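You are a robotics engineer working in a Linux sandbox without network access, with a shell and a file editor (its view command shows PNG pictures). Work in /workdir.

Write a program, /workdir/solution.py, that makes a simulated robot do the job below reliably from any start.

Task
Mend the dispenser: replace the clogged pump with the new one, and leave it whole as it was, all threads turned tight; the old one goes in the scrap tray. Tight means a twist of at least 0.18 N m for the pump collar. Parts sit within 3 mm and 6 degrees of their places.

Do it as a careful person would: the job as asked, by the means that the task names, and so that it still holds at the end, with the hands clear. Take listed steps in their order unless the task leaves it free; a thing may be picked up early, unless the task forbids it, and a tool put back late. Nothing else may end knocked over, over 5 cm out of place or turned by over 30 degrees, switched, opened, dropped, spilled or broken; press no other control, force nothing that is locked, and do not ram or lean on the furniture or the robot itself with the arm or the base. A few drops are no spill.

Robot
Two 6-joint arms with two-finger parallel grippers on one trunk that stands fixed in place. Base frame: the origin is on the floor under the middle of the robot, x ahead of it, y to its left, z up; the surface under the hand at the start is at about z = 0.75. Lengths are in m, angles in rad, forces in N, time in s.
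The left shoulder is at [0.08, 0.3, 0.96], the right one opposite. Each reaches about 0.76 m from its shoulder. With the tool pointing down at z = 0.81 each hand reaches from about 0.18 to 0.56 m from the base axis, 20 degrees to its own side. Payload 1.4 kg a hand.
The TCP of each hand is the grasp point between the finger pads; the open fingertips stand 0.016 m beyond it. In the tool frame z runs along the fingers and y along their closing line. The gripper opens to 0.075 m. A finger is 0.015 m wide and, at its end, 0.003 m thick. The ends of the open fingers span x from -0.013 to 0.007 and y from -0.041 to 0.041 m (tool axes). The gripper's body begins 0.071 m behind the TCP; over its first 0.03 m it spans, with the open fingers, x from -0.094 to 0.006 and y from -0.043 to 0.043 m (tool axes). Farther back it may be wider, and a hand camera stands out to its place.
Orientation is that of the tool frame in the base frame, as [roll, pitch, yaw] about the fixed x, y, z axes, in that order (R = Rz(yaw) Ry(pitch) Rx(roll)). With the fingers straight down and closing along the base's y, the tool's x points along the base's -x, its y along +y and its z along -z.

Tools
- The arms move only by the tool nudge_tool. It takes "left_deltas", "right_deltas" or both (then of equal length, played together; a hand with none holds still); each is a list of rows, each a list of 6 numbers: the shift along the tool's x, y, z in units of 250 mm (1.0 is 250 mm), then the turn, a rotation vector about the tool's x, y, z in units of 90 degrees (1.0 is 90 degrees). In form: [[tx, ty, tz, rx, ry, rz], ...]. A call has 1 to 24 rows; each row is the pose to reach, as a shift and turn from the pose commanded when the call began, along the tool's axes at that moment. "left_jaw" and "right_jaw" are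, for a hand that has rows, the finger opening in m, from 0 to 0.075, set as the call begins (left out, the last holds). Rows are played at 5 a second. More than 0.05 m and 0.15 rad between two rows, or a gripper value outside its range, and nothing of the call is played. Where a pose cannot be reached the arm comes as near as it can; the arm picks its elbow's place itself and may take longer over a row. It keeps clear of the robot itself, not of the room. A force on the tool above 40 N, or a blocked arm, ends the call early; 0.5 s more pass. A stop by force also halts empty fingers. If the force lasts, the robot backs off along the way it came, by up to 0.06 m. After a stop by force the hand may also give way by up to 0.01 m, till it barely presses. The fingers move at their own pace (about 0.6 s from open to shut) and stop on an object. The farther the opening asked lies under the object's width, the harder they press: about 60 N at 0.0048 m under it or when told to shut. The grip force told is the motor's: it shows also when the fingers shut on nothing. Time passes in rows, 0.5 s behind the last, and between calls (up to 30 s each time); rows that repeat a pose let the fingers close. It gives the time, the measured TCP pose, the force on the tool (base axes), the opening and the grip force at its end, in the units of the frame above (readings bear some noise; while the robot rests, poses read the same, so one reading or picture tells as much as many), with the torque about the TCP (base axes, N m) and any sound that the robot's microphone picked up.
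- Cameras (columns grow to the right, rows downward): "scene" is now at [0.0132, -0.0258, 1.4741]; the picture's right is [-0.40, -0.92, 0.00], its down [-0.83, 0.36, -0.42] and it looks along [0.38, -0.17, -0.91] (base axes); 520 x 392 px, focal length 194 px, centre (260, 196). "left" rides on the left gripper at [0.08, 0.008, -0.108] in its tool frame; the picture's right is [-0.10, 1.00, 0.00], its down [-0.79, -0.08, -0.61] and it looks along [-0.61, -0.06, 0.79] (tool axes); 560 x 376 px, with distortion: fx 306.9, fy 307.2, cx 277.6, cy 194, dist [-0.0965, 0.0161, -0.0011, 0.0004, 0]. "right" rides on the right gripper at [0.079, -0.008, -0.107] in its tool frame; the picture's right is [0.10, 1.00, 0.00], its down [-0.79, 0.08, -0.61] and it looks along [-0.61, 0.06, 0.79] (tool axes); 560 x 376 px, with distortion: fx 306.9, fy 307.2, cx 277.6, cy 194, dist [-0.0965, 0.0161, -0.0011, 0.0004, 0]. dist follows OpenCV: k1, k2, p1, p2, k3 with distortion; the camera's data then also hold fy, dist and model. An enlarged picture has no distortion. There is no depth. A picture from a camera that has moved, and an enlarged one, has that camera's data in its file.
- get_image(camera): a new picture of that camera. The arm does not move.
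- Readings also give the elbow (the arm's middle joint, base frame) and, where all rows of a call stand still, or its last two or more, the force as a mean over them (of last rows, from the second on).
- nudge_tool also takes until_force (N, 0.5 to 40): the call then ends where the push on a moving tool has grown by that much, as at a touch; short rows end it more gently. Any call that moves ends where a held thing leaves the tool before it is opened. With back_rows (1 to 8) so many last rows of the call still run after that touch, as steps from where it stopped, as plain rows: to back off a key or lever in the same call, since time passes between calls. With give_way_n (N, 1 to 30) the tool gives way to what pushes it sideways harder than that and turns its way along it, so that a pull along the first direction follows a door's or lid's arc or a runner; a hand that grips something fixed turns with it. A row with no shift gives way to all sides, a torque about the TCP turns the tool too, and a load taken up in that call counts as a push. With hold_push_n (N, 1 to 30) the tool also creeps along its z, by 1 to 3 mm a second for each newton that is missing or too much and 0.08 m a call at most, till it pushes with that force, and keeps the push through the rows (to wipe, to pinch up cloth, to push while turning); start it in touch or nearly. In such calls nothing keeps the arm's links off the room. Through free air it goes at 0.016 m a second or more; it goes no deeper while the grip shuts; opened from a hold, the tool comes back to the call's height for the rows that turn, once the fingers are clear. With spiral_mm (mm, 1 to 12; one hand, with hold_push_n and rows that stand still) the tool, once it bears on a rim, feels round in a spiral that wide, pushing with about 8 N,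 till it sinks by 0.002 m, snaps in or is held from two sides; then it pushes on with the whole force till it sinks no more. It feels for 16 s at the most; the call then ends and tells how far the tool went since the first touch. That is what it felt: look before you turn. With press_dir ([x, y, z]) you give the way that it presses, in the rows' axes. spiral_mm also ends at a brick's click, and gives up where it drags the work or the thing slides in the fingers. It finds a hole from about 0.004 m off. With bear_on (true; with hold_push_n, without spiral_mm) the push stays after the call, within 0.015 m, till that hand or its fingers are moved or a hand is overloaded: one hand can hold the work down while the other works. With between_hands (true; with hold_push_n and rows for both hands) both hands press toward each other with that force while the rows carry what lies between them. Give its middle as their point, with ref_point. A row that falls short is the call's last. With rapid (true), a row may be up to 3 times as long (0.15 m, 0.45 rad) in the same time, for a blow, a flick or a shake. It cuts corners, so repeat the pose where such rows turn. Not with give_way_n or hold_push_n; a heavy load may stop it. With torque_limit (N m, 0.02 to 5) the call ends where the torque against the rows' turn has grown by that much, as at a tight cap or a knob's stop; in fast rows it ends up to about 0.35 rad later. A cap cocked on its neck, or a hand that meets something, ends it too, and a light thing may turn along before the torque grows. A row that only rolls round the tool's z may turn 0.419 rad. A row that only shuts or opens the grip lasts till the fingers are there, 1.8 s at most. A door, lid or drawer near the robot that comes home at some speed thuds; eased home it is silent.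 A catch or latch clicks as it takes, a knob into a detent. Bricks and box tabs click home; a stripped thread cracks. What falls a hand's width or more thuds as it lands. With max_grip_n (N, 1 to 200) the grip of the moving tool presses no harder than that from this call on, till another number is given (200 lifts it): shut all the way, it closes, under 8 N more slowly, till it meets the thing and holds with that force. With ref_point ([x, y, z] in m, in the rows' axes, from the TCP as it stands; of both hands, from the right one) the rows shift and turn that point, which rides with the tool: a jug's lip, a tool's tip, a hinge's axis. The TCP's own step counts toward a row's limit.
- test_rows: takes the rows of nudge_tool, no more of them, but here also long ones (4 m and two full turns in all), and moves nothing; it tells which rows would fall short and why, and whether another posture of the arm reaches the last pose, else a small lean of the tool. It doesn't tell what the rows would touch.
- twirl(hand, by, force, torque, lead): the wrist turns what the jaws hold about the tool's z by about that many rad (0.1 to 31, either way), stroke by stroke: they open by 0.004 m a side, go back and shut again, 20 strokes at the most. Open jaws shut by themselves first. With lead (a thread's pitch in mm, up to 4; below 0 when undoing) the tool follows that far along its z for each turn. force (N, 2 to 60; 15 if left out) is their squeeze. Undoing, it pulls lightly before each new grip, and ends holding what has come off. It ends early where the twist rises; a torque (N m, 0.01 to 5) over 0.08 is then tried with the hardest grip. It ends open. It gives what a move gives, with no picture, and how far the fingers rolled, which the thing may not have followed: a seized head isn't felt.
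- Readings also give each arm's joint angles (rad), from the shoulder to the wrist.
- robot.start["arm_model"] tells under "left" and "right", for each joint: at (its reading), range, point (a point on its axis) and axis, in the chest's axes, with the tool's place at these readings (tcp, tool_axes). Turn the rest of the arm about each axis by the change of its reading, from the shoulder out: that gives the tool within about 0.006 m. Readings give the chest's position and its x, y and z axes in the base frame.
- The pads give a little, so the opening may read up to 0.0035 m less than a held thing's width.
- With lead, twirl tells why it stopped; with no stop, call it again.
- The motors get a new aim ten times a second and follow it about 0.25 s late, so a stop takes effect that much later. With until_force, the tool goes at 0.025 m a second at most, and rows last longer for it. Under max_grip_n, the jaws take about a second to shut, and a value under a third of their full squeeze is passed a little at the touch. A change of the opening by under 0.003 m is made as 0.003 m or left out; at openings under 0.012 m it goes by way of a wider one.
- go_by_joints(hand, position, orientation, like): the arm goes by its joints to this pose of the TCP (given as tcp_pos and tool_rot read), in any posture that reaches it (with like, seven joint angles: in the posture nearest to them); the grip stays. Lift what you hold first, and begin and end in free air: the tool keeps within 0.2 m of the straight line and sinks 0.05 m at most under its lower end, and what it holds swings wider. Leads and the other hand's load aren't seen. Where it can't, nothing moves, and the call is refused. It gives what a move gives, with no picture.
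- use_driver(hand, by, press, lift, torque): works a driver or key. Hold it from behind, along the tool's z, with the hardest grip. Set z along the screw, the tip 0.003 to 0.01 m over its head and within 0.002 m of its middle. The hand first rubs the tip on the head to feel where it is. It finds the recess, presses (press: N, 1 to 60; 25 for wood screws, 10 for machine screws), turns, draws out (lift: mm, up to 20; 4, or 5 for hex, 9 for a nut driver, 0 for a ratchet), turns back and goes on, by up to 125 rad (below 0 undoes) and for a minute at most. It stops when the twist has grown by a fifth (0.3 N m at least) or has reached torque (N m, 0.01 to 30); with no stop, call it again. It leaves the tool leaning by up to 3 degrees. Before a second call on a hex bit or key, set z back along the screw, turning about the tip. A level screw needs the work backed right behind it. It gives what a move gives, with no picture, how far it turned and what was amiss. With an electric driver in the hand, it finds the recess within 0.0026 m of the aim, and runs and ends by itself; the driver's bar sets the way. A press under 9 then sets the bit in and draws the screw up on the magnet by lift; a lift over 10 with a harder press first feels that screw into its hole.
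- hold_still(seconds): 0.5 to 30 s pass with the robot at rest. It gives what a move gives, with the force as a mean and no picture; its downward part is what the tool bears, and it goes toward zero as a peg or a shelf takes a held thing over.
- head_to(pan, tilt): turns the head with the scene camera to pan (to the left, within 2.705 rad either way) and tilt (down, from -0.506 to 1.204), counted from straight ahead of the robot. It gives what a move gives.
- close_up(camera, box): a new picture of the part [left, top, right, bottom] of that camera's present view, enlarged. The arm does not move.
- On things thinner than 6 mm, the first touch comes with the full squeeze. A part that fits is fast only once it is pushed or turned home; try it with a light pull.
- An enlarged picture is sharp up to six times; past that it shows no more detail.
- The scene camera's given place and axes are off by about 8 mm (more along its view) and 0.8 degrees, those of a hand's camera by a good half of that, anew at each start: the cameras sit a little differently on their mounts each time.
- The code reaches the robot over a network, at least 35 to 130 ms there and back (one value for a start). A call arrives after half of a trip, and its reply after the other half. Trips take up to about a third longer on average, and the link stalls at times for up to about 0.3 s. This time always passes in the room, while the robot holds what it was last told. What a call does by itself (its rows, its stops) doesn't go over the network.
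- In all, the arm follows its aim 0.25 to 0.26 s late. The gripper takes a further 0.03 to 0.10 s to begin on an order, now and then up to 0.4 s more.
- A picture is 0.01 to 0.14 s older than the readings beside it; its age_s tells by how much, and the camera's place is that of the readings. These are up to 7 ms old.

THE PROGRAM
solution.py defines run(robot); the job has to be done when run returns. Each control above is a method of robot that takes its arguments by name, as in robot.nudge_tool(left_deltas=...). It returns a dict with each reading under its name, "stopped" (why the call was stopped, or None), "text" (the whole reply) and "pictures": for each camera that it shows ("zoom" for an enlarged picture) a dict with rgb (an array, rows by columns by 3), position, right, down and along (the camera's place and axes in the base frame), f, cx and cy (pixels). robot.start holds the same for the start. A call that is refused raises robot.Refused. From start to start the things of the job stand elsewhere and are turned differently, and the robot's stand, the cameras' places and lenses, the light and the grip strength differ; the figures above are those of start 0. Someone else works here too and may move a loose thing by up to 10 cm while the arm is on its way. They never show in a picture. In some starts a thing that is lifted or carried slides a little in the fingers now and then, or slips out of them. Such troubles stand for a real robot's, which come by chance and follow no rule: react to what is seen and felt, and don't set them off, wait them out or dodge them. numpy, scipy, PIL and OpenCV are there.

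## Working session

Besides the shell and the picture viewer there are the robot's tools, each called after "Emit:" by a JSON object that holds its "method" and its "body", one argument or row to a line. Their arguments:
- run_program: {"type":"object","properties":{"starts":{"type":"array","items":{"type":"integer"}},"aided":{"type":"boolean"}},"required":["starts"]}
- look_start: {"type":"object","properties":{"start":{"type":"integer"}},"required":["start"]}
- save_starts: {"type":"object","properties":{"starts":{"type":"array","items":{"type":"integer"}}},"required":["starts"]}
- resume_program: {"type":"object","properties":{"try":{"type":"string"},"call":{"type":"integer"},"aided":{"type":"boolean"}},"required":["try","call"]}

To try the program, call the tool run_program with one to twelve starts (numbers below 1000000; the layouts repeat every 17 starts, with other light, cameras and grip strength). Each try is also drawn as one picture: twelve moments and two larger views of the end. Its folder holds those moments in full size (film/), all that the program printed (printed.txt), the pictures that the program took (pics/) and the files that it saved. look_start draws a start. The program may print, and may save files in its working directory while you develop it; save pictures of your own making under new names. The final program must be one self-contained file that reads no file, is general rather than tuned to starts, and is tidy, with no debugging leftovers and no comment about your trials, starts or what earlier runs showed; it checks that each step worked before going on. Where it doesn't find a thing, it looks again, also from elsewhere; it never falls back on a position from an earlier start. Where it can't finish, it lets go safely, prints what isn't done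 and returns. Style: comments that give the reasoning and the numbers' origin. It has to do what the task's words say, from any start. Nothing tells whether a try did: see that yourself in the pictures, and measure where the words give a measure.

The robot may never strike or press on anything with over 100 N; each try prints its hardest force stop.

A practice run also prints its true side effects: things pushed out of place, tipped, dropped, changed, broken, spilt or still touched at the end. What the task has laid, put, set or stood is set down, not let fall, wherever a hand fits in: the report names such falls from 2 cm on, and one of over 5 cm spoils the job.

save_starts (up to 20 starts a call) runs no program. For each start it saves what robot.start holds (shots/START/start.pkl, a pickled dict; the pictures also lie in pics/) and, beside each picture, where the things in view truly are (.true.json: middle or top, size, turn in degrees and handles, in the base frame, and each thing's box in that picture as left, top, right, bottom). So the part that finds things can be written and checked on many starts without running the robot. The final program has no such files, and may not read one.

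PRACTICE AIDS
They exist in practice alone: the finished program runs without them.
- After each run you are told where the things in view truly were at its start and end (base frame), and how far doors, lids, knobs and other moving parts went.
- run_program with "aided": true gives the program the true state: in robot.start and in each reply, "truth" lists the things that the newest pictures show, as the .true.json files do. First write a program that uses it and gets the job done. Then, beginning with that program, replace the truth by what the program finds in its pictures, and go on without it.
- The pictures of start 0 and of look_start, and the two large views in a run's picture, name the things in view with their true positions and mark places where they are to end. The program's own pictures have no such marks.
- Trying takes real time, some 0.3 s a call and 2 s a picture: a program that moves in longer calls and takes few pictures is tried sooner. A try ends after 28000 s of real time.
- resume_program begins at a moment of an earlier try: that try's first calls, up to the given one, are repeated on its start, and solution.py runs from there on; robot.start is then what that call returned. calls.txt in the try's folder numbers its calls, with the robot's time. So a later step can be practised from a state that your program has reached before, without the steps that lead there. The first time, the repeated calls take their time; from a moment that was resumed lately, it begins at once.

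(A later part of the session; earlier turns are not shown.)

```bash
cd /workdir; cat src/70_scout.py; cat src/80_handler.py
```

```text
# ------------------------------------------------------------------- scout

def novelty(heading, tried):
    """A cost for looking in much the same direction as before."""
    return sum(0.01 * (1 + np.cos(heading - old)) ** 2 for old in tried)


class Scout(Rig):
    """The robot's eyes."""

    SEEN = 0.42  # share of an outline that lies on edges; where the thing isn't, chance gives up to 0.3
    SURE = 0.62  # below this, a wider search may well find a better place
    FAR = 0.5 * MM, 4 * MM, 15 * MM  # how far a thing is taken to have moved unseen, at each wider search

    def __init__(self, robot):
        super().__init__(robot)
        self.astray = {"scrap", "spares", "bottle"}  # things that have to be looked for
        self.fallen = set()  # parts that may not be upright any more
        self.lenses = {camera: View(picture) for camera, picture in robot.start["pictures"].items()}

    def whole_picture(self, camera):
        return self.world.note_view(camera, View(self.call("get_image", camera=camera)["pictures"][camera]))

    def picture(self, camera, points, margin):
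        """A picture, enlarged to some points of the room and `margin` metres round them."""
        lens, points = self.lenses[camera], apply(inv(self.world.camera(camera)), points)
        pixels, pad = lens.pixels(points), lens.f * margin / max(points[:, 2].min(), 0.05)
        low, high = np.clip([pixels.min(0) - pad, pixels.max(0) + pad], 0, lens.size)
        size = lens.size * np.clip(((high - low) / lens.size).max(), 1 / 6 if camera == "scene" else 1 / 3, 1)
        if size[0] > 0.85 * lens.size[0]:
            return self.whole_picture(camera)
        corner = np.clip((low + high - size) / 2, 0, lens.size - size)
        reply = self.call("close_up", camera=camera, box=[int(v) for v in np.r_[corner, corner + size]])
        return self.world.note_view(camera, View(reply["pictures"]["zoom"]))

    def see(self, camera, *names, around=None, margin=0.012):
        """Looks at things and all that is on them. Returns the fit if they are there, give or take a little.

        around: points to enlarge the picture to, if not to all of these things."""
        world = self.world
        roots = list(dict.fromkeys(map(world.root, names)))
        names = [name for root in roots for name in world.family(root)]
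        view = self.picture(camera, world.skin(*names) if around is None else around, margin)
        tries, known, doubted = [], world.P, Counter()
        for far in self.FAR:
            world.P = known.copy()
            if camera in HANDS:  # the gears' play, and the picture's age
                world.loosen(camera + " rest", min(far, 3 * MM) * np.repeat([1, 4], 3))
            for root in roots:
                world.shake(root, self.FAR[doubted[root]])
            fit, basis = world.match(camera, view, names)
            if len(tries) < 2 or fit.found > self.SURE:  # so wide a search always finds something
                tries.append((fit.score - 3 * sum(doubted.values()), world.P, fit, basis))
            poor = [root for root in roots if fit.share[root] < self.SURE]
            if not poor:
                break
            doubted.update(poor)
        _, world.P, fit, basis = max(tries, key=lambda entry: entry[0])
        if fit.found < self.SEEN or fit.score < 6:
            world.P = known
            return None
        world.accept(fit, basis)
        return fit

    def must_see(self, camera, name, *more, **options):
        """As see; the second picture, if one is needed, is a wider one."""
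        fit = self.see(camera, name, *more, **options) or self.see(camera, name, *more, margin=0.04)
        if not fit:
            if self.world.parent(self.world.root(name)) is None:
                self.astray.add(self.world.root(name))
            raise Trouble(f"the {name} is not where it was")
        return fit

    def choose(self, camera, name, suspects, least=SEEN):
        """Tries a thing in several places. Keeps the best and returns its frame, if one is good.

        suspects: (picture, parent, frame, doubt) of each."""
        world, tries = self.world, []
        with world.supposing():
            for view, *place in suspects:
                world.put(name, *place)
                fit, basis = world.match(camera, view, world.family(name))
                if min(fit.found, fit.share[name]) > least and fit.gain[name] > 6:
                    tries.append((fit.gain[name] - 0.5 * fit.z @ fit.z, place, fit, basis))
        if not tries:
            return None
        _, place, fit, basis = max(tries, key=lambda entry: entry[0])
        world.put(name, *place)
        world.accept(fit, basis)
        self.astray.discard(name)
        return place[1]

    def table_picture(self):
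        """The part of the table that the hands reach, and a little more."""
        self.call("head_to", pan=0, tilt=1.1)
        self.whole_picture("scene")  # for where the camera is now
        return self.picture("scene", lattice([0.17, 0.7], [-0.62, 0.56], [TABLE_Z]).reshape(-1, 3), 0)

    def on_table(self, camera, overview, name):
        """Suspects for a lost thing, picked by colour, each place in a picture that is enlarged to it."""
        world, places = self.world, []
        if SHAPES[name][0].colour:
            for T in likely_places(overview, world.camera(camera), name):
                if name == "bottle":  # of a square's four like turns, the last known one is kept
                    off = yaw_of(world.pose(name)) - yaw_of(T)
                    T = T @ spin(off - wrap(off, np.pi / 2))
                places.append([T @ spin(turn * DEG) for turn in range(-45, 45, 15)])  # a fit mends 8 degrees
        else:
            turned = list(attitudes(name)) if name in self.fallen else [np.eye(4)]
            places = self.space.patches(camera, overview, name, turned)
        for frames in places:
            view = self.picture(camera, skin([pair for T in frames for pair in bulk_at(name, T)]), 0.04)
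            # The height is left loose at first: an outline that is 1 % too large would put it 7 mm too near.
            yield from ((view, None, T, doubt(10, 5, 0.5, 8)) for T in frames)

    def fallen_back(self, camera, name):
        """Suspects for a part that may have dropped onto the bottle or into the block that it was over."""
        world, last = self.world, self.world.pose(name)
        for parent, z in (("bottle", SEAT.get(name)), ("spares", SPARE_SEAT if name == "new pump" else None)):
            if z and norm((last - world.pose(parent))[:2, 3]) < 0.04 and (fit := self.see(camera, parent, margin=0.06)):
                turn = spin(yaw_of(last) - yaw_of(world.pose(parent)))
                yield from ((fit.view, parent, shift(z=z + more) @ turn, doubt(1, 3, 3, 5)) for more in (0, 0.01))

    def in_scrap(self, camera):
        """Suspects for the old pump in the scrap tray."""
        fit = self.see(camera, "scrap")
        return [(fit.view, "scrap", lying_in_scrap(0, y, turn * DEG), doubt(11, 2, 1, 8)) for turn in range(0, 360, 15)
                if fit for y in ((-0.025, 0, 0.025) if abs(wrap(turn, 180)) <= 15 else (0,))]

    def check_scrap(self):
        """The old pump counts as in the tray only if all of it is within the rim."""
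        world, rim = self.world, SHAPES["scrap"][0].points.max(0)
        if (np.abs(apply(inv(world.pose("scrap")), world.skin("old pump"))) > rim)[:, :2].any():
            world.rehang("old pump", None)

    def locate(self, camera, overview, name):
        """Looks for a lost thing wherever it may be. Tells whether it was found."""
        suspects = [*self.on_table(camera, overview, name), *self.fallen_back(camera, name)]
        T = self.choose(camera, name, suspects + (self.in_scrap(camera) if name == "old pump" else []))
        if T is not None and self.world.parent(name) is None:
            self.world.shake(name, 3 * MM)
            self.world.rests(name, T)
        elif self.world.parent(name) == "scrap":
            self.check_scrap()
        return T is not None

    def lookouts(self, place):
        """Takes a hand, high over all things, to one side of a place after the other. Yields the hand."""
        tried = [bearing(place)]  # the head's camera has looked that way
        views = [(heading, tool([*(place - distance * toward(heading))[:2], 1.05], heading, lean * DEG))
                 for heading in np.arange(0, 360, 15) * DEG for distance, lean in ((0.11, 0), (0.2, 15), (0.3, 25))]
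        for _ in range(3):
            options = [(novelty(heading, tried), (hand, T))
                       for hand in HANDS if not self.world.held(hand) for heading, T in views]
            hand, goal = best(options, lambda option: self.space.room(option[0], option[1:], 0.075), 0,
                              "there is no other side to look from")
            tried.append(angles_of(goal)[0])
            self.travel(hand, goal, jaw=0.075)
            yield hand



# ----------------------------------------------------------------- handler

# The jaws' opening on the way in and out, what they read on the thing (m), and their squeeze (N).
Grip = namedtuple("Grip", "opening width force")
GRIPS = {"bottle": Grip(0.075, 0.0575, 40), "cover": Grip(0.066, 0.052, 30), "head": Grip(0.04, 0.021, 25),
         "collar": Grip(0.048, 0.037, 45), "old pump": Grip(0.024, 0.007, 15), "new pump": Grip(0.024, 0.007, 15)}
BOTTLE_WEIGHT = 4.5  # N; the parts weigh next to nothing
FLAT = 76  # degrees that a hand can lean on the bottle, with its camera about 1 cm over the table


def grip_frame(name, T, heading, lean):
    """The tool frame for taking a thing that rests at T. The fingertips reach 16 mm past the TCP."""
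    if tumbled(T):  # with the fingertips 6 mm past its axis; the head below its nozzle, a pump by its stem
        up = {"cover": 50, "collar": 9, "head": 4}.get(name, 127)
        return back(tool(apply(T, up * MM * UP), heading, lean), 0.01)
    if name == "bottle":  # high enough for the camera to clear the table, and the fingers' rack the cover by 8 mm
        up, short = 77 + 0.5 * (FLAT - lean / DEG), 12.3 + 0.15 * (FLAT - lean / DEG)
    elif "pump" in name:  # by the stem, with the fingers' lowest corner 3 mm over the boss
        up, short = 118 + 16 * np.cos(lean) + 6 * np.sin(lean), 6.4 * np.sin(lean)
    else:  # the small parts as low as leaves 4 mm under the fingertips
        up, short = 72 if name == "cover" else 20, 0.25 * max(lean / DEG - 22, 0)
    return tool(apply(T, up * MM * UP) - short * MM * toward(heading), heading, lean)


def ways_to_right(name, T, anyhow):
    """As ways_to_take, for a part that lies on its side or stands on its top.

    Close to the table the hand can lean from -35 to 48 degrees, so one carry tips a part by nearly a right angle."""
    along = bearing(T[:3, 2])  # where its top points
    if tilt_of(T) > 135 * DEG:
        headings = np.arange(0, 360, 15) * DEG
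        useful = [(heading, lean) for heading in headings for lean in (48, -35)]
    else:
        headings = along, along + np.pi
        # A pump is then held as if it had been taken from the side. Leaning back, a finger would meet the nozzle.
        leans_back = {"old pump": (-14, -22), "new pump": (-30, -22), "head": ()}.get(name, (-35, -28))
        useful = [(along, lean) for lean in leans_back]
        useful += [(along + np.pi, lean) for lean in (48, 42) if "pump" not in name]
    ways = [(0, way) for way in useful if anyhow or "pump" in name]
    ways += [(ROOMY + abs(lean) * 0.1 * MM, (heading, lean)) for heading in headings for lean in range(-24, 49, 12)
             if anyhow and (lean >= 0 or name != "head")]
    return [(cost, heading, lean * DEG) for cost, (heading, lean) in ways]


def ways_to_take(name, T, anyhow):
    """(cost, heading, lean) of the grips on a thing that rests at T.

    anyhow: also those that serve only to set a part down again, in a better place or attitude."""
    if tumbled(T):
        return ways_to_right(name, T, anyhow)
    round_about = [(0, heading * DEG) for heading in range(0, 360, 15)]
    if name == "bottle":  # by its flat sides
        headings, leans = [(0, yaw_of(T) + k * np.pi / 2) for k in range(4)], (FLAT, 67, 58)
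    elif name == "head":  # with the nozzle between the fingers
        # Toward the camera it stands clear of them; the other way it has room only within 15 degrees.
        headings = [(abs(off) * 0.15 * MM, yaw_of(T) + (end + off) * DEG)
                    for end, offs in ((90, range(-36, 37, 12)), (-90, (-12, 0, 12))) for off in offs]
        leans = 12, 22, 0
    else:
        # At 12 degrees an upright push runs through the wrist, so the soft joints don't tilt the hand.
        # The collar is taken square for the wrist to roll it, the old pump from the side to be laid down.
        headings = round_about
        leans = {"cover": (12, 22), "collar": (0, 8), "old pump": (70, 62), "new pump": (20, 30, 40, 50)}[name]
    if anyhow:
        leans = 12, 24, 0, 36, -12, 46, -24
    return [(cost + k * 3 * MM, heading, lean * DEG) for cost, heading in headings for k, lean in enumerate(leans)]


class Handler(Scout):
    """Takes things, carries them and sets them down."""

    def __init__(self, robot):
        super().__init__(robot)
        self.fingers_at = dict.fromkeys(HANDS)  # the thing that is between a hand's fingers, gripped or not

    def rest(self, hand):
        """To the side and up, where the hand hides nothing of the table from the scene camera."""
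        side = 1 if hand == "left" else -1
        if self.fingers_at[hand] and self.world.held(hand) in (None, "bottle"):
            raise Trouble(f"the {hand} hand is not clear of the {self.fingers_at[hand]}")
        # With a part in it, the hand stays over the table.
        options = [(0.1 * (x + y), tool([0.26 + x, (0.42 - y) * side, 1.0], 30 * DEG * side, 25 * DEG))
                   for x in (0, 0.04, 0.08) for y in (0, 0.04, 0.08)]
        inland = lambda T: min(self.space.read_map(self.space.to_edge, T[:3, 3]) - 0.03, ROOMY)
        self.travel(hand, best(options, inland) if self.world.held(hand) else options[0][1])
        self.feel(hand)

    def awkward(self, hand, T):
        """A small cost for headings that take the wrist from its middle."""
        return 2 * MM * abs(wrap(angles_of(T)[0] - self.world.chains[hand].ahead(T[:3, 3])))

    def company(self, name):
        """The things that the fingers may come close to for a grip on this one."""
        return self.world.family(self.world.root(name)) + ["scrap"] * (name == "old pump")

    def grip_room(self, hand, name, goal, lift=0.02, skip=()):
        """The room for going in to a grip, for lifting from there, and for the camera to see it."""
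        frames, skip = [goal, back(goal, 0.035), shift(z=lift) @ goal], [*skip, *self.company(name)]
        room = self.space.sight(hand, goal, skip) + 5 * MM
        if name == "bottle":  # far out, the arm can't be wound up enough to lift it
            room = min(room, self.WIND_UP - BOTTLE_WEIGHT * self.world.chains[hand].softness(frames[2]))
        return room if room < 0 else min(room, self.space.room(hand, frames, GRIPS[name].opening, skip))

    def choose_grip(self, hands, name, ends=(), anyhow=False):
        """The roomiest (hand, tool frame, end) for a thing.

        ends: (cost, frame) pairs; the grip must also serve with the thing at one of these."""
        T, lift, options = self.world.pose(name), self.way_up(name), []
        for hand in (hand for hand in hands if not self.world.held(hand)):
            for cost, heading, lean in ways_to_take(name, T, anyhow):
                goal = grip_frame(name, T, heading, lean)
                options += [(cost + more + self.awkward(hand, goal) + self.awkward(hand, end @ inv(T) @ goal),
                             (hand, goal, end)) for more, end in ends or [(0, T)]]

        def worth(option):
            hand, goal, end = option
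            room = self.grip_room(hand, name, goal, lift)
            return min(room, self.grip_room(hand, name, end @ inv(T) @ goal)) if ends and room > 0 else room

        return best(options, worth, 0, f"there is no room to take the {name}")

    def stance(self, hand, goal, opening, distance):
        """A frame about so far before a grip, from which the camera sees the thing."""
        heading, lean, _ = angles_of(goal)
        options = [(abs(more) * 0.15 * MM + 0.02 * abs(1 - part),
                    back(tool(goal[:3, 3], heading, lean + more * DEG), part * distance))
                   for more in (0, -12, 12, -24, 24, -36) for part in (1, 0.75, 2)]
        return best(options, lambda T: self.space.room(hand, [T], opening), -3 * MM, f"the {hand} hand has no way in")

    def approach(self, hand, name, goal):
        self.travel(hand, self.stance(hand, goal, GRIPS[name].opening, 0.1), jaw=GRIPS[name].opening)
        self.must_see(hand, name, margin=0.035)

    def take(self, hand, name, goal):
        """Shuts the jaws on a thing, going in by stages and looking at each."""
        world, grip = self.world, GRIPS[name]
        on_it = inv(world.pose(name)) @ goal
        goal = lambda: world.pose(name) @ on_it

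        def check_room():
            """The goal follows the thing, which may have been moved to a tighter place."""
            if self.space.room(hand, [goal()], grip.opening, self.company(name)) < -3 * MM:
                raise Trouble(f"there is no room at the {name}")

        if norm(world.place(hand) - goal()[:3, 3]) > 0.075:
            self.approach(hand, name, goal())
        self.travel(hand, self.stance(hand, goal(), grip.opening, 0.045), jaw=grip.opening, pace=0.015)
        self.must_see(hand, name)
        check_room()
        self.move(hand, back(goal(), 0.03), pace=0.01)
        self.see(hand, name, around=world.skin(name))
        self.settle(hand, back(goal(), 0.028), 1.5 * MM)
        check_room()
        self.fingers_at[hand] = name
        for way in (0.02, 0.01, 0):  # in one go, friction would lead it up to 5 mm aside
            self.move(hand, back(goal(), way), pace=0.005)
        self.see(hand, name, around=world.skin(name))
        self.settle(hand, goal())
        self.shut(hand, name)

    def shut(self, hand, name):
        grip = GRIPS[name]
        if abs(self.jaws(hand, 0, grip.force) - grip.width) > 2.5 * MM:
            raise Trouble(f"the jaws read {self.world.width(hand) / MM:.0f} mm on the {name}")

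    def weight(self, hand):
        return -BOTTLE_WEIGHT * UP * (self.world.held(hand) == "bottle")

    def feel(self, hand):
        """Checks by the opening that the hand still has what it took."""
        name = self.world.held(hand)
        if name and self.world.width(hand) < GRIPS[name].width - 3.5 * MM:
            self.world.rehang(name, None)
            self.astray.add(name)
            self.fallen.add(name)
            raise Trouble(f"the {name} slipped out of the {hand} hand")

    def inspect(self, hand):
        """Checks that the hand still has what it took, and sees how that lies in the fingers."""
        self.feel(hand)
        world, name = self.world, self.world.held(hand)
        fit = self.see(hand, name)
        if not fit or fit.found < self.SURE:  # it may have swung between the pads
            view, T = self.picture(hand, world.skin(name), 0.04), world.between(hand, name)
            swung = [(view, hand, tip(angle * DEG) @ T, doubt(3, 3, 6, 2)) for angle in range(-90, 91, 15) if angle]
            if self.choose(hand, name, swung, self.SURE) is None and not fit:
                self.must_see(hand, name)

    def holding(self, hand, T):
        """The tool frame that brings what the hand holds to T."""
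        return T @ inv(self.world.between(hand, self.world.held(hand)))

    def facing(self, hand, T, heading):
        """T turned about the upright so that, with the held thing there, the hand has this heading."""
        turn = heading - angles_of(self.holding(hand, T))[0]
        return frame(rotation(turn * UP) @ T[:3, :3], T[:3, 3])

    def way_up(self, name):
        """How far a thing has to rise to be clear of what it sits in or on."""
        world = self.world
        own, others = world.skin(name), world.skin(*set(world.things) - set(world.family(name)))
        foot = own[own[:, 2].argmin()]
        near = norm(others[:, :2] - world.place(name)[:2]) < norm(own[:, :2] - world.place(name)[:2]).max() + 5 * MM
        return max(others[near, 2].max(initial=0) + 0.012 - foot[2], 0.02)

    def lift(self, hand, start=None):
        """Lifts the held thing clear, up the vertical through the tool frame `start`."""
        now = self.world.pose(hand)
        start = now if start is None else shift(z=now[2, 3] - start[2, 3]) @ start
        self.move(hand, start, shift(z=self.way_up(self.world.held(hand))) @ start, load=self.weight(hand), pace=0.01)
        self.inspect(hand)

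    def bring(self, hand, T, pace=0.03):
        """Carries the held thing to T."""
        self.travel(hand, self.holding(hand, T), load=self.weight(hand), pace=pace)
        self.inspect(hand)
        self.settle(hand, self.holding(hand, T), 2 * MM)

    def open(self, hand, onto=None, load=FREE):
        """Unwinds the soft joints first, or the hand would spring as it lets go. onto: what gets the held thing."""
        with suppress(Trouble):
            self.bear(hand, load)
            if self.world.held(hand) == "bottle":  # let go from a hard squeeze it rocks, which swings the loose head
                self.jaws(hand, 0, 3)
        if self.world.held(hand):
            self.world.rehang(self.world.held(hand), onto)
        self.jaws(hand, GRIPS[self.fingers_at[hand]].opening)
        self.world.loosen(hand + " rest", doubt(1, 1, 0.4, 0.4))

    def back_off(self, hand):
        self.edge_to(hand, back(self.world.pose(hand), 0.04), self.company(self.fingers_at[hand]))
        self.fingers_at[hand] = None

    def set_down(self, hand, T, settled=None):
        """Sets the held thing on the table at T. settled: the frame that it then tips into, if it does."""
        world, name = self.world, self.world.held(hand)
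        self.bring(hand, shift(z=0.025 if name == "bottle" else 0.015) @ T, pace=0.015 if name == "bottle" else 0.03)
        slack = 0.004 + 3 * world.height_doubt(name)
        if abs(self.lower(hand, self.holding(hand, T), slack + 0.004)) > slack:
            self.space.bumps.append(T[:3, 3])
            raise Trouble(f"the {name} does not rest on the table")
        self.feel(hand)
        self.open(hand)
        if settled is not None:
            world.rehang(name, None, inv(T) @ settled)
        world.rests(name, T if settled is None else settled)
        self.see(hand, name)
        self.back_off(hand)
        self.must_see(hand, name)
```

```bash
cd /workdir; cat src/50_space.py
```

```text
# ------------------------------------------------------------------- space

ROOMY = 0.025  # m: more room than this round a hand is no better


def best(options, room, least=-np.inf, complaint=None):
    """Of (cost, option) pairs, the option whose room less its cost is greatest, if it has the least room needed."""
    top, choice = -np.inf, None
    for cost, option in sorted(options, key=lambda pair: pair[0]):
        if ROOMY - cost <= top:
            break
        has = room(option)
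        if has >= least and has - cost > top:
            top, choice = has - cost, option
    if choice is None:
        raise NoRoom(complaint)
    return choice


class Space:
    """Where a hand can go: its reach, the table, and what stands on it."""

    CELL = 0.005
    CELLS = lattice(np.arange(0, 0.85, CELL), np.arange(-0.7, 0.7, CELL), [TABLE_Z])[:, :, 0]
    SPECK = np.ones((4, 4), np.uint8)  # knots and stains are under 2 cm across
    CLUTTER_TOP = TABLE_Z + 0.28  # things that are not known count as tall as the leaflet
    # The plate that carries the arms and the arms' feet, as far out as the robot refuses rows there, and 1 cm
    # more for what the hand is off its readings.
    ROBOT = [(box((-200, 175), (-410, 410), (600, 855)), np.eye(4))] + [
        (lathe((855, 90), (1000, 90), x=60), shift(y=y)) for y in (-0.3, 0.3)]

    def __init__(self, world):
        self.world = world
        self.to_edge = self.to_clutter = np.ones(self.CELLS.shape[:2])
        self.bumps = []  # places where a thing would not go down to the table

    def hidden(self, camera, bulk, margin=0.0):
        """The cells of the table that lie behind these solids for a camera."""
        eye, cells = self.world.camera(camera)[:3, 3], self.CELLS.reshape(-1, 3)
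        masks = [solid.hides(apply(inv(T), eye), apply(inv(T), cells), -margin) for solid, T in bulk]
        return np.any(masks, 0).reshape(self.CELLS.shape[:2])

    def glance(self, camera, view, skip=None):
        """Cell by cell: the colour in a picture, whether that is on the table, and whether a known thing hides it."""
        world = self.world
        pixels = view.pixels(apply(inv(world.camera(camera)), self.CELLS))
        rgb = view.colours(pixels)
        wood = np.uint8(view.holds(pixels) & (likeness("wood", rgb) > 0.5))
        _, labels, stats, _ = cv2.connectedComponentsWithStats(cv2.morphologyEx(wood, cv2.MORPH_OPEN, self.SPECK))
        if len(stats) < 2:
            raise Trouble("the table is not in sight")
        top = np.uint8(labels == 1 + stats[1:, cv2.CC_STAT_AREA].argmax())
        table = cv2.fillConvexPoly(np.zeros_like(top), cv2.convexHull(cv2.findNonZero(top)), 1)
        # Of its own hand a camera sees only the fingers and their rack.
        bulk = [pair for name in [*world.things, *HANDS] if name != skip
                for pair in world.bulk(name)[:3 if name == camera else None]]
        return rgb, table, self.hidden(camera, bulk, 0.01)

    def bare(self, camera, view, name):
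        """Cell by cell: how yellow a picture is, and whether it would show bare wood but for the named part."""
        rgb, table, known = self.glance(camera, view, name)
        yellow = np.log((rgb[..., 1] + 4) / (rgb[..., 2] + 4))
        return yellow, (table > 0) & ~known & (self.to_edge > 0) & (self.to_clutter > 0.015)

    def cover_reversed(self, camera, view):
        """Whether the cover's closed end is where its foot was taken to be; None if the picture can't tell.

        Through the closed end the wood looks greyer than through the open one."""
        (yellow, bare), T = self.bare(camera, view, "cover"), self.world.pose("cover")
        ends = np.array([self.hidden(camera, [(lathe((z, 24), (z + 1, 24)), T)]) for z in (0, 77)])
        foot, top = (yellow[cells] for cells in bare & ends & ~ends[::-1])
        return np.median(foot) < np.median(top) if min(len(foot), len(top)) > 15 else None

    def chart(self, view):
        """Maps the table from the scene camera: what is neither wood nor a known thing is clutter."""
        rgb, table, known = self.glance("scene", view)
        clutter = cv2.morphologyEx(table * (likeness("wood", rgb) < 0.5) * ~known, cv2.MORPH_OPEN, self.SPECK)
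        # Where it is on both sides of a known thing, it goes on behind that.
        clutter |= known * cv2.morphologyEx(clutter, cv2.MORPH_CLOSE, np.ones((1, 31), np.uint8))
        distance = lambda mask: self.CELL * cv2.distanceTransform(mask, cv2.DIST_L2, 5)
        self.to_edge, self.to_clutter = distance(table), distance(1 - clutter) - distance(clutter)

    def patches(self, camera, view, name, turned):
        """Where a lost part may be: for each new patch on the table, the frames in which it would look like that.

        turned: the attitudes that it may have."""
        yellow, free = self.bare(camera, view, name)
        wood = np.median(yellow[free]) if free.any() else 0
        odd = free & (yellow < 0.75 * wood)  # even the clear cover is a third less yellow
        count, labels = cv2.connectedComponents(cv2.morphologyEx(np.uint8(odd), cv2.MORPH_OPEN, self.SPECK[:2, :2]))
        eye, thickest = self.world.camera(camera)[:3, 3], SHAPES[name][1 if "pump" in name else 0].middle
        last, found = self.world.pose(name), []
        for patch in (labels == k for k in range(1, count) if (labels == k).sum() > 6):
            centre, tries = self.CELLS[patch].mean(0), []
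            for T in turned:
                T = resting(name, spin(yaw_of(last)) @ T)
                middle = apply(T, thickest)
                T = shift(*centre + (eye - centre) * (middle - centre)[2] / (eye - centre)[2] - middle) @ T
                shadow = free & self.hidden(camera, bulk_at(name, T))
                tries.append(((shadow & patch).sum() / (shadow | patch).sum(), T))
            top = max(overlap for overlap, _ in tries)
            near = 1 / (1 + (norm((centre - last[:3, 3])[:2]) / 0.3) ** 2)  # it is moved 0.1 m, or rolls farther
            found.append((top * near, [T for overlap, T in tries if overlap > 0.6 * top]))
        found.sort(key=lambda entry: -entry[0])
        return [frames for top, frames in found[:3] if top > max(0.2, 0.6 * found[0][0])]

    def read_map(self, chart, points):
        index = np.round((np.asarray(points)[..., :2] - self.CELLS[0, 0, :2]) / self.CELL).astype(int)
        return chart[tuple(np.moveaxis(np.clip(index, 0, np.array(chart.shape) - 1), -1, 0))]

    def gap(self, points, obstacles):
        clutter = self.read_map(self.to_clutter, points[points[:, 2] < self.CLUTTER_TOP])
        return min([clutter.min(initial=0.05)] + [solid.gap(T, points) for solid, T in obstacles])

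    def obstacles(self, skip):
        names = [name for name in [*self.world.things, *HANDS] if name not in skip]
        return self.ROBOT + [pair for name in names for pair in self.world.bulk(name)]

    def footing(self, name, T, obstacles):
        """The room round a thing that is to be set down at T, less 15 mm for what its neighbours may be off."""
        points = skin(bulk_at(name, T))
        return min(self.gap(points, obstacles) - 0.015, self.read_map(self.to_edge, points).min() - 0.01,
                   *(norm((T[:3, 3] - bump)[:2]) - 0.03 for bump in self.bumps))

    def rooms(self, hand, frames, opening, skip=()):
        """The room (m) that a hand has in each frame, with what it holds; less near the end of its reach.

        skip: names that don't count as obstacles."""
        world, chain = self.world, self.world.chains[hand]
        load = world.family(hand)
        obstacles = self.obstacles([*load, *skip])
        own = skin(hand_bulk(np.eye(4), opening))
        points = np.vstack([own, apply(inv(world.pose(hand)), world.skin(*load[1:]))])
        for T in frames:
            q, miss = chain.solve(T)
            room = 0.12 * (chain.ease(q, miss) - 0.08)  # the true joints are up to 0.08 rad from the read ones
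            if room > -0.03:
                placed = apply(T, points)
                room = min(room, self.gap(placed, obstacles), 10 * (placed[:len(own), 2].min() - TABLE_Z),
                           self.gap(skin(wrist_bulk(T, q)), obstacles[len(self.ROBOT):]))
            yield room

    def room(self, hand, frames, opening, skip=()):
        """The least of those, as far as it matters."""
        least = ROOMY
        for room in self.rooms(hand, frames, opening, skip):
            least = min(least, room)
            if least < -0.01:
                break
        return least

    def sight(self, hand, T, skip):
        """The room round the line from a hand's camera to its fingers, as far as things block the view."""
        line = apply(T, np.linspace(0.2, 1, 9)[:, None] * self.world.mounts[hand][:3, 3])
        # It can see through the cover, but poorly.
        return min(max(solid.gap(F, line), 0 if solid.clear else -1) for solid, F in self.obstacles([*skip, *HANDS]))

    def route(self, hand, goal, opening, skip=()):
        """Frames to pass through to the goal: straight if that is free, else higher or nearer the shoulder."""
        start, chain = self.world.pose(hand), self.world.chains[hand]
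        ends = np.array(list(self.rooms(hand, [start, goal], opening, skip)))
        raised = lambda T, z: shift(z=z - T[2, 3]) @ T

        def drawn_in(T, z):
            heading, lean, _ = angles_of(T)
            ahead = chain.ahead(T[:3, 3])
            position = chain.base * [1, 1, 0] + (0.33 + 0.15 * max(np.sin(lean), 0)) * toward(ahead) + z * UP
            return tool(position, ahead + wrap(heading - ahead) / 2, np.clip(lean, 20 * DEG, 70 * DEG))

        top = max(start[2, 3], goal[2, 3])
        routes = [(0, [goal])]
        for k, z in enumerate((top, top + 0.04, top + 0.09, top + 0.16)):
            cost = (k + 1) * 0.002
            routes += [(cost, [raised(start, z), raised(goal, z), goal]), (cost, [raised(start, z), goal]),
                       (cost, [raised(goal, z), goal])]
            if self.world.held(hand) != "bottle":
                routes += [(cost + 0.003, [drawn_in(start, z), goal]), (cost + 0.003, [drawn_in(goal, z), goal]),
                           (cost + 0.005, [drawn_in(start, z), drawn_in(goal, z), goal])]

        def worth(stops):
            frames = [T for a, b in zip([start] + stops, stops) for T in chain.line(a, b, 0.025)]
            least = ROOMY
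            for T, room in zip(frames, self.rooms(hand, frames, opening, skip)):
                if room < min(*ends, 0.004) - 0.004:
                    return -np.inf
                # Near a tight end no way is roomy, so there it is judged against that end.
                hoped = min(ROOMY, *(ends + 0.25 * norm((np.array([start, goal]) - T)[:, :3, 3])))
                least = min(least, ROOMY + room - hoped)
            return least

        return best(routes, worth, complaint=f"the {hand} hand has no free way")
```

```bash
cd /workdir; sed -n 1,360p src/85_mender.py
```

```text
# ------------------------------------------------------------------ mender

class Mender(Handler):
    """The job. The right hand steadies the bottle from the side, the left one works from above.

    What is still to do follows from where each part is, so after any trouble
    the robot can stand back, look at the table anew and go on."""

    STACK = "new pump", "collar", "head", "cover"
    PITCH, THREAD = 0.003, 0.009  # m that the collar rises in a turn, and in all till it is free
    # N m as read. The wrist's friction reads up to 0.15, so at TIGHT the collar has 0.3 and more.
    BITES, TIGHT = 0.17, 0.45
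    # Heights (m) of a part's foot over the bottle's at which it is lined up:
    # just clear of what it goes over or into, and just above the narrowest place.
    GATES = {"new pump": (0.133, 0.075), "collar": (0.168, 0.131), "head": (0.162,), "cover": (0.175, 0.112)}

    def __init__(self, robot):
        super().__init__(robot)
        self.seats = {name: shift(z=z) for name, z in SEAT.items()}
        self.home, self.steadied, self.fitted, self.searches = None, False, set(), Counter()

    def on_bottle(self, name):
        return self.world.parent(name) == "bottle"

    def rise(self):
        """Straight up, as nothing is known yet of what stands round the hands."""
        for hand in HANDS:
            self.move(hand, tool(self.world.place(hand) + 0.085 * UP, 0, 12 * DEG), load=FREE)

    def survey(self):
        """Stands back and looks for what is not where it was: from the head, and else with the hands' cameras."""
        world = self.world
        for hand in HANDS:
            self.rest(hand)
        overview = self.table_picture()
        for name in world.things:
            if world.parent(name) is None and (name in self.astray or not self.see("scene", name)):
                self.astray.add(name)
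                world.lose(name, world.pose(name))
        lost = [name for name in world.things if name in self.astray]
        for name in lost:
            self.searches[name] += 1  # if it is lost a second time, the head's camera may have erred
            if self.searches[name] > 1 or "pump" in name:
                self.fallen.add(name)
            if self.searches[name] % 2 and self.locate("scene", overview, name):
                continue
            found = any(self.locate(hand, self.whole_picture(hand), name) for hand in self.lookouts(world.place(name)))
            for hand in HANDS:
                self.rest(hand)
            # The mending can go on without the old pump.
            if not (found or self.locate("scene", overview, name) or name == "old pump"):
                raise Trouble(f"the {name} is not to be seen")
        self.space.chart(overview)
        if "spares" in lost and world.parent("new pump") == "spares":
            # The head's camera errs by up to 3 cm, too much to work beside that tray. A close look mends most of it.
            with suppress(NoRoom):
                self.approach("left", "new pump", self.choose_grip(["left"], "new pump")[1])
            self.rest("left")
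            self.space.chart(overview)

    def strip(self, *names):
        """Sees to it that these parts are on the table."""
        for name in names:
            if self.on_bottle(name):
                self.take_off(name)
            if self.world.held("left") == name:
                self.park("left")

    def proceed(self):
        world = self.world
        if world.parent("old pump") in ("bottle", "right"):
            self.strip("cover", "head", "collar")
            self.scrap_old_pump()
        if "bottle" in self.fallen and "head" in self.fitted:
            # The jolt may have swung the head, whose nozzle can't be made out through the cover.
            self.fitted.discard("cover")
            self.strip("cover")
            self.steady()
            self.aim_nozzle()
        self.fallen.discard("bottle")
        for name in self.STACK:
            if name not in self.fitted:
                self.fit(name)
        self.rest("left")
        self.release()
        self.rest("right")
        if not self.at_home(0.01):
            self.carry_home()
            self.rest("right")
        self.check_snap()
        if "old pump" in self.astray:
            raise Trouble("the old pump is not to be seen")
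        if world.parent("old pump") != "scrap":  # it fell on the way there
            self.scrap_old_pump()

    def fit(self, name):
        if name != "collar" or not self.on_bottle(name):
            self.put_on(name)
        if name == "collar":
            self.screw_on()
        if name == "head":
            self.aim_nozzle()
        if not self.sits_right(name):
            if name == "collar":  # it may be cocked on the thread
                self.unscrew()
            raise Trouble(f"the {name} does not sit right")
        self.world.put(name, "bottle", self.seats[name], World.SEATED)
        self.fitted.add(name)

    def withdraw(self):
        """Takes the hands off the work. They keep the parts that they carry."""
        self.steadied = False
        for hand in HANDS:
            with suppress(Trouble):
                self.feel(hand)
            with suppress(Trouble):
                if self.world.held(hand) == "bottle":
                    self.park(hand)
                elif self.world.held(hand):
                    self.lift(hand)
                elif self.fingers_at[hand]:
                    self.open(hand)
                    self.back_off(hand)
                # Up first, as something may now stand beside the hand.
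                above = shift(z=0.06) @ self.world.pose(hand)
                if above[2, 3] < 0.95 and self.space.room(hand, [above], self.world.width(hand)) > 0:
                    self.edge_to(hand, above)
                self.rest(hand)

    def let_go(self, hand):
        """Puts down what a hand still has: properly if it can be, else as low as the hand gets where it is."""
        with suppress(Trouble):
            return self.park(hand)
        name = self.world.held(hand)
        if name:
            T = resting(name, self.world.pose(name))
            with suppress(Trouble):
                self.lower(hand, self.holding(hand, T), 0.04)
            self.open(hand)
            self.astray.add(name)
            self.fallen.add(name)
            self.back_off(hand)

    def work(self):
        """Goes on after each trouble, till the same one has come four times or there were twelve in all."""
        troubles = Counter()
        while max(troubles.values(), default=0) < 4 and sum(troubles.values()) < 12:
            try:
                if not troubles:
                    self.rise()
                self.survey()
                # A part that twice wouldn't go where it should is taken afresh.
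                if max(troubles.values(), default=0) == 2 and self.world.held("left") in ("cover", "head", "collar"):
                    self.let_go("left")
                    self.survey()
                self.proceed()
                break
            except (Trouble, ValueError) as trouble:  # the latter from a search or a fit that had nothing to go by
                print(f"{trouble}; looking again")
                troubles[str(trouble)] += 1
                self.withdraw()
        for hand in filter(self.world.held, HANDS):
            with suppress(Trouble):
                self.let_go(hand)
                self.rest(hand)
        undone = [f"the {name} is not fitted" for name in self.STACK if name not in self.fitted]
        if self.world.parent("old pump") != "scrap":
            undone.append("the old pump was not seen in the scrap tray")
        if not self.at_home(0.04):
            undone.append("the dispenser is not back in its place")
        print("not done: " + "; ".join(undone) if undone else "the dispenser is mended")

    # The bottle

    def holder(self, T, heading):
        """The steadying grip: the fingertips end short of the bottle's middle, out of the left hand's way."""
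        return shift(*-0.011 * toward(heading)) @ grip_frame("bottle", T, heading, FLAT * DEG)

    def work_spot(self, clear_of=None):
        """Where the bottle should stand for both hands to work on it, turned to the holder's heading there."""
        world, space = self.world, self.space
        now, family = world.pose("bottle"), world.family("bottle")
        # Both arms are at their ease a little left of the middle, with the holder pointing away from its shoulder.
        cost = lambda xy, heading: 0.06 * norm(np.subtract(xy, (0.35, 0.07))) + 0.015 * abs(wrap(heading - 35 * DEG))
        options = [(cost(xy, heading), standing(xy, heading)) for heading in np.arange(12.5, 55, 7.5) * DEG
                   for xy in lattice(np.arange(0.33, 0.43, 0.01), np.arange(-0.02, 0.2, 0.01)).reshape(-1, 2)]
        stay = 0.006 if self.home is None else 0.02  # what it is worth not to carry it, and not to carry it again
        options += [(cost(now[:2, 3], yaw_of(T)) - stay, T) for T in (now @ spin(k * np.pi / 2) for k in range(4))]
        if clear_of:
            options = [(cost, T) for cost, T in options if norm(T[:3, 3] - world.place(clear_of)) > 0.1]
        obstacles = space.obstacles([*family, *HANDS])

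        def worth(T):
            room = space.footing("bottle", T, obstacles) + 0.01 * (norm((T - now)[:3, 3]) < MM)
            ahead = world.chains["left"].ahead(T[:3, 3])
            needs = [("left", tool(apply(T, z * UP), ahead + 30 * DEG, lean * DEG))
                     for z, lean in ((0.19, 0), (0.27, 25))]
            needs += [("right", back(self.holder(T, yaw_of(T)), way)) for way in (0, 0.035)]
            for hand, pose in needs:
                if room > -3 * MM:
                    room = min(room, space.room(hand, [pose], 0.075, [*family, *HANDS]))
            return room

        return best(options, worth, -3 * MM, "there is no place where both hands can work on the bottle")

    def take_bottle(self, hand, goal):
        self.take(hand, "bottle", goal)
        if self.home is None:
            self.home = self.world.pose("bottle")
        self.world.gripped(hand, "bottle")

    def carry_bottle(self, ends):
        """Takes the bottle to one of some (cost, frame) places, with whichever hand can."""
        hand, goal, end = self.choose_grip(HANDS, "bottle", ends)
        self.take_bottle(hand, goal)
        self.lift(hand)
        self.set_down(hand, end)
        if hand == "left":
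            self.rest(hand)

    def carry_to(self, spot):
        self.carry_bottle([(0, spot @ spin(k * np.pi / 2)) for k in range(4)])

    def at_home(self, within):
        """Whether the bottle is where it stood; a turn counts by how far it moves points 5 cm from the axis."""
        way = np.eye(4) if self.home is None else inv(self.home) @ self.world.pose("bottle")
        return norm(untwist(way) * np.repeat([1, 0.05], 3)) < within

    def carry_home(self):
        """Back to where it stood; if the hand has no room there, well within the 5 cm and 30 degrees allowed."""
        offsets = [np.zeros(3)] + [0.02 * toward(angle) for angle in np.arange(0, 360, 60) * DEG]
        self.carry_bottle([(norm(offset) + 0.06 * abs(turn), shift(*offset) @ self.home @ spin(turn))
                           for offset in offsets for turn in (0, -14 * DEG, 14 * DEG)])

    def steady(self):
        """The right hand holds the bottle at the work spot."""
        if self.steadied:
            return
        world, spot = self.world, self.work_spot()
        askew = lambda: wrap(yaw_of(world.pose("bottle")) - yaw_of(spot), np.pi / 2)
        if norm(spot[:3, 3] - world.place("bottle")) > MM or abs(askew()) > DEG:
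            self.carry_to(spot)
        T = world.pose("bottle")
        self.take_bottle("right", self.holder(T, yaw_of(spot) + askew()))
        self.steadied = True
        # About 5 N, with its own weight, keep it down when parts are pulled off.
        self.bear("right", 0.8 * self.WIND_UP / world.chains["right"].softness(world.pose("right")) * UP)
        world.rests("bottle", standing(T[:3, 3]))
        world.loosen("right rest", doubt(2, 2, 1, 1))
        self.must_see("right", "bottle")

    def release(self):
        if self.steadied:
            self.steadied = False
            self.open("right")
            self.back_off("right")

    # Taking apart

    def pull(self, most):
        """Pulls the left hand up, ever harder up to `most` newtons. Tells whether it came away."""
        start = self.world.pose("left")
        for force in range(3, most + 1, 3):
            self.move("left", shift(z=2 * MM) @ start, load=-force * UP, pace=0.008)
            if self.world.place("left")[2] > start[2, 3] + 0.007:
                return True
        self.bear("left", FREE)
        return False

    def close_looks(self, name, tried):
        """Yields fits to close pictures of a part, aslant to its axis, from headings that are added to `tried`."""
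        world, opening = self.world, GRIPS[name].opening
        for _ in range(4):
            T = world.pose(name)
            if tried or norm(world.place("left") - T[:3, 3]) > 0.09:
                goals = [grip_frame(name, T, heading, 12 * DEG) for heading in np.arange(0, 360, 15) * DEG]
                options = [(self.awkward("left", goal) + novelty(angles_of(goal)[0], tried)
                            + 0.03 * abs(goal[:3, 1] @ T[:3, 2]), goal) for goal in goals]
                goal = best(options, lambda goal: self.grip_room("left", name, back(goal, 0.03)))
                self.travel("left", self.stance("left", goal, opening, 0.06), jaw=opening)
            self.must_see("left", name, margin=0.035)  # first with all that it sits on
            tried.append(angles_of(world.pose("left"))[0])
            yield self.must_see("left", name, around=world.skin(name), margin=0.02)

    def find_attitude(self, name):
        """Sees from close by which way up a fallen part rests; from afar its ends look alike."""
        world, centred = self.world, inv(waist(name))
        for fit in self.close_looks(name, []):
            there = standing((world.pose(name) @ waist(name))[:2, 3], yaw_of(world.pose(name)))
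            T = self.choose("left", name, [(fit.view, None, resting(name, there @ turn @ centred), doubt(3, 1, 1, 6))
                                           for turn in attitudes(name)])
            if T is None:
                continue
            world.rests(name, T)
            wrong = name == "cover" and self.space.cover_reversed("left", fit.view)
            if wrong:
                world.rehang(name, None, waist(name) @ tip(np.pi) @ centred)
            if wrong is not None:
                break
        if abs(world.pose(name)[2, 2]) > 0.5:  # on its side it is less plain, so it is looked at again once it stands
            self.fallen.discard(name)

    def find_nozzle(self, tried=None):
        """Looks at the head, from other sides if need be, till it is plain where its nozzle points. Returns the fit."""
        world = self.world
        for fit in self.close_looks("head", [] if tried is None else tried):
            turn = nozzle_turn(fit.view, inv(world.camera("left")) @ world.pose("head"))
            if turn is not None:
                world.rehang("head", world.parent("head"), spin(turn))
                return fit
        raise Trouble("the head's nozzle is not to be seen")

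    def take_off(self, name):
        world = self.world
        self.steady()
        if name == "collar":
            return self.unscrew()
        if name == "head":  # it turns at a touch, but its place is with the nozzle over a side of the bottle
            self.find_nozzle()
            turn = yaw_of(world.between("bottle", "head"))
            self.seats["head"] = shift(z=SEAT["head"]) @ spin(turn - wrap(turn, np.pi / 2))
        self.take("left", name, self.choose_grip(["left"], name)[1])
        world.gripped("left", name)
        start = world.pose("left")
        if not self.pull(21):
            world.rehang(name, "bottle")
            raise Trouble(f"the {name} does not come off")
        self.lift("left", start)

    def over_bottle(self, z, heading):
        """The frame on the bottle's axis for what the left hand holds, with the hand at this heading."""
        return self.facing("left", self.world.pose("bottle") @ shift(z=z), heading)

    def way_down(self, hand):
        """The handiest attitude in which the hand, at heading 0, can put its thing on the table.

        Returns the frames in which it is let go and in which it comes to rest. It may have to tip the last
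        14 degrees by itself, or to drop by a few millimetres where the fingertips stand out under it."""
        name = self.world.held(hand)
        upright, own = self.facing(hand, np.eye(4), 0), skin(hand_bulk(np.eye(4), GRIPS[name].opening))
        for tilt in rest_tilts(name):
            ways = []
            for side, off in lattice([1, -1], np.arange(-14, 15, 2) * DEG).reshape(-1, 2):
                T = resting(name, tip(side * tilt + off) @ upright)
                lean, low = angles_of(self.holding(hand, T))[1], apply(self.holding(hand, T), own)[:, 2].min()
                drop = max(TABLE_Z + 2 * MM - low, 0)
                if drop < 0.012 and lean > -40 * DEG:
                    settled = tip(side * tilt) @ (spin(side * HEAD_ROLL) if 0 < tilt < np.pi else upright)
                    ways.append((drop + 0.02 * abs(off), shift(z=drop) @ T, resting(name, settled)))
            if ways:
                return min(ways, key=lambda way: way[0])[1:]
        raise NoRoom(f"the {name} can't be put down as it is held")

    def park(self, hand):
        """Puts the held thing on the table: the bottle close by, a part where it can be taken again beside that."""
        world, space, name = self.world, self.space, self.world.held(hand)
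        bottle, (released, settled) = world.place("bottle"), self.way_down(hand)
        places = lattice(np.arange(0.25, 0.52, 0.015), np.arange(-0.1, 0.55, 0.015)).reshape(-1, 2)
```

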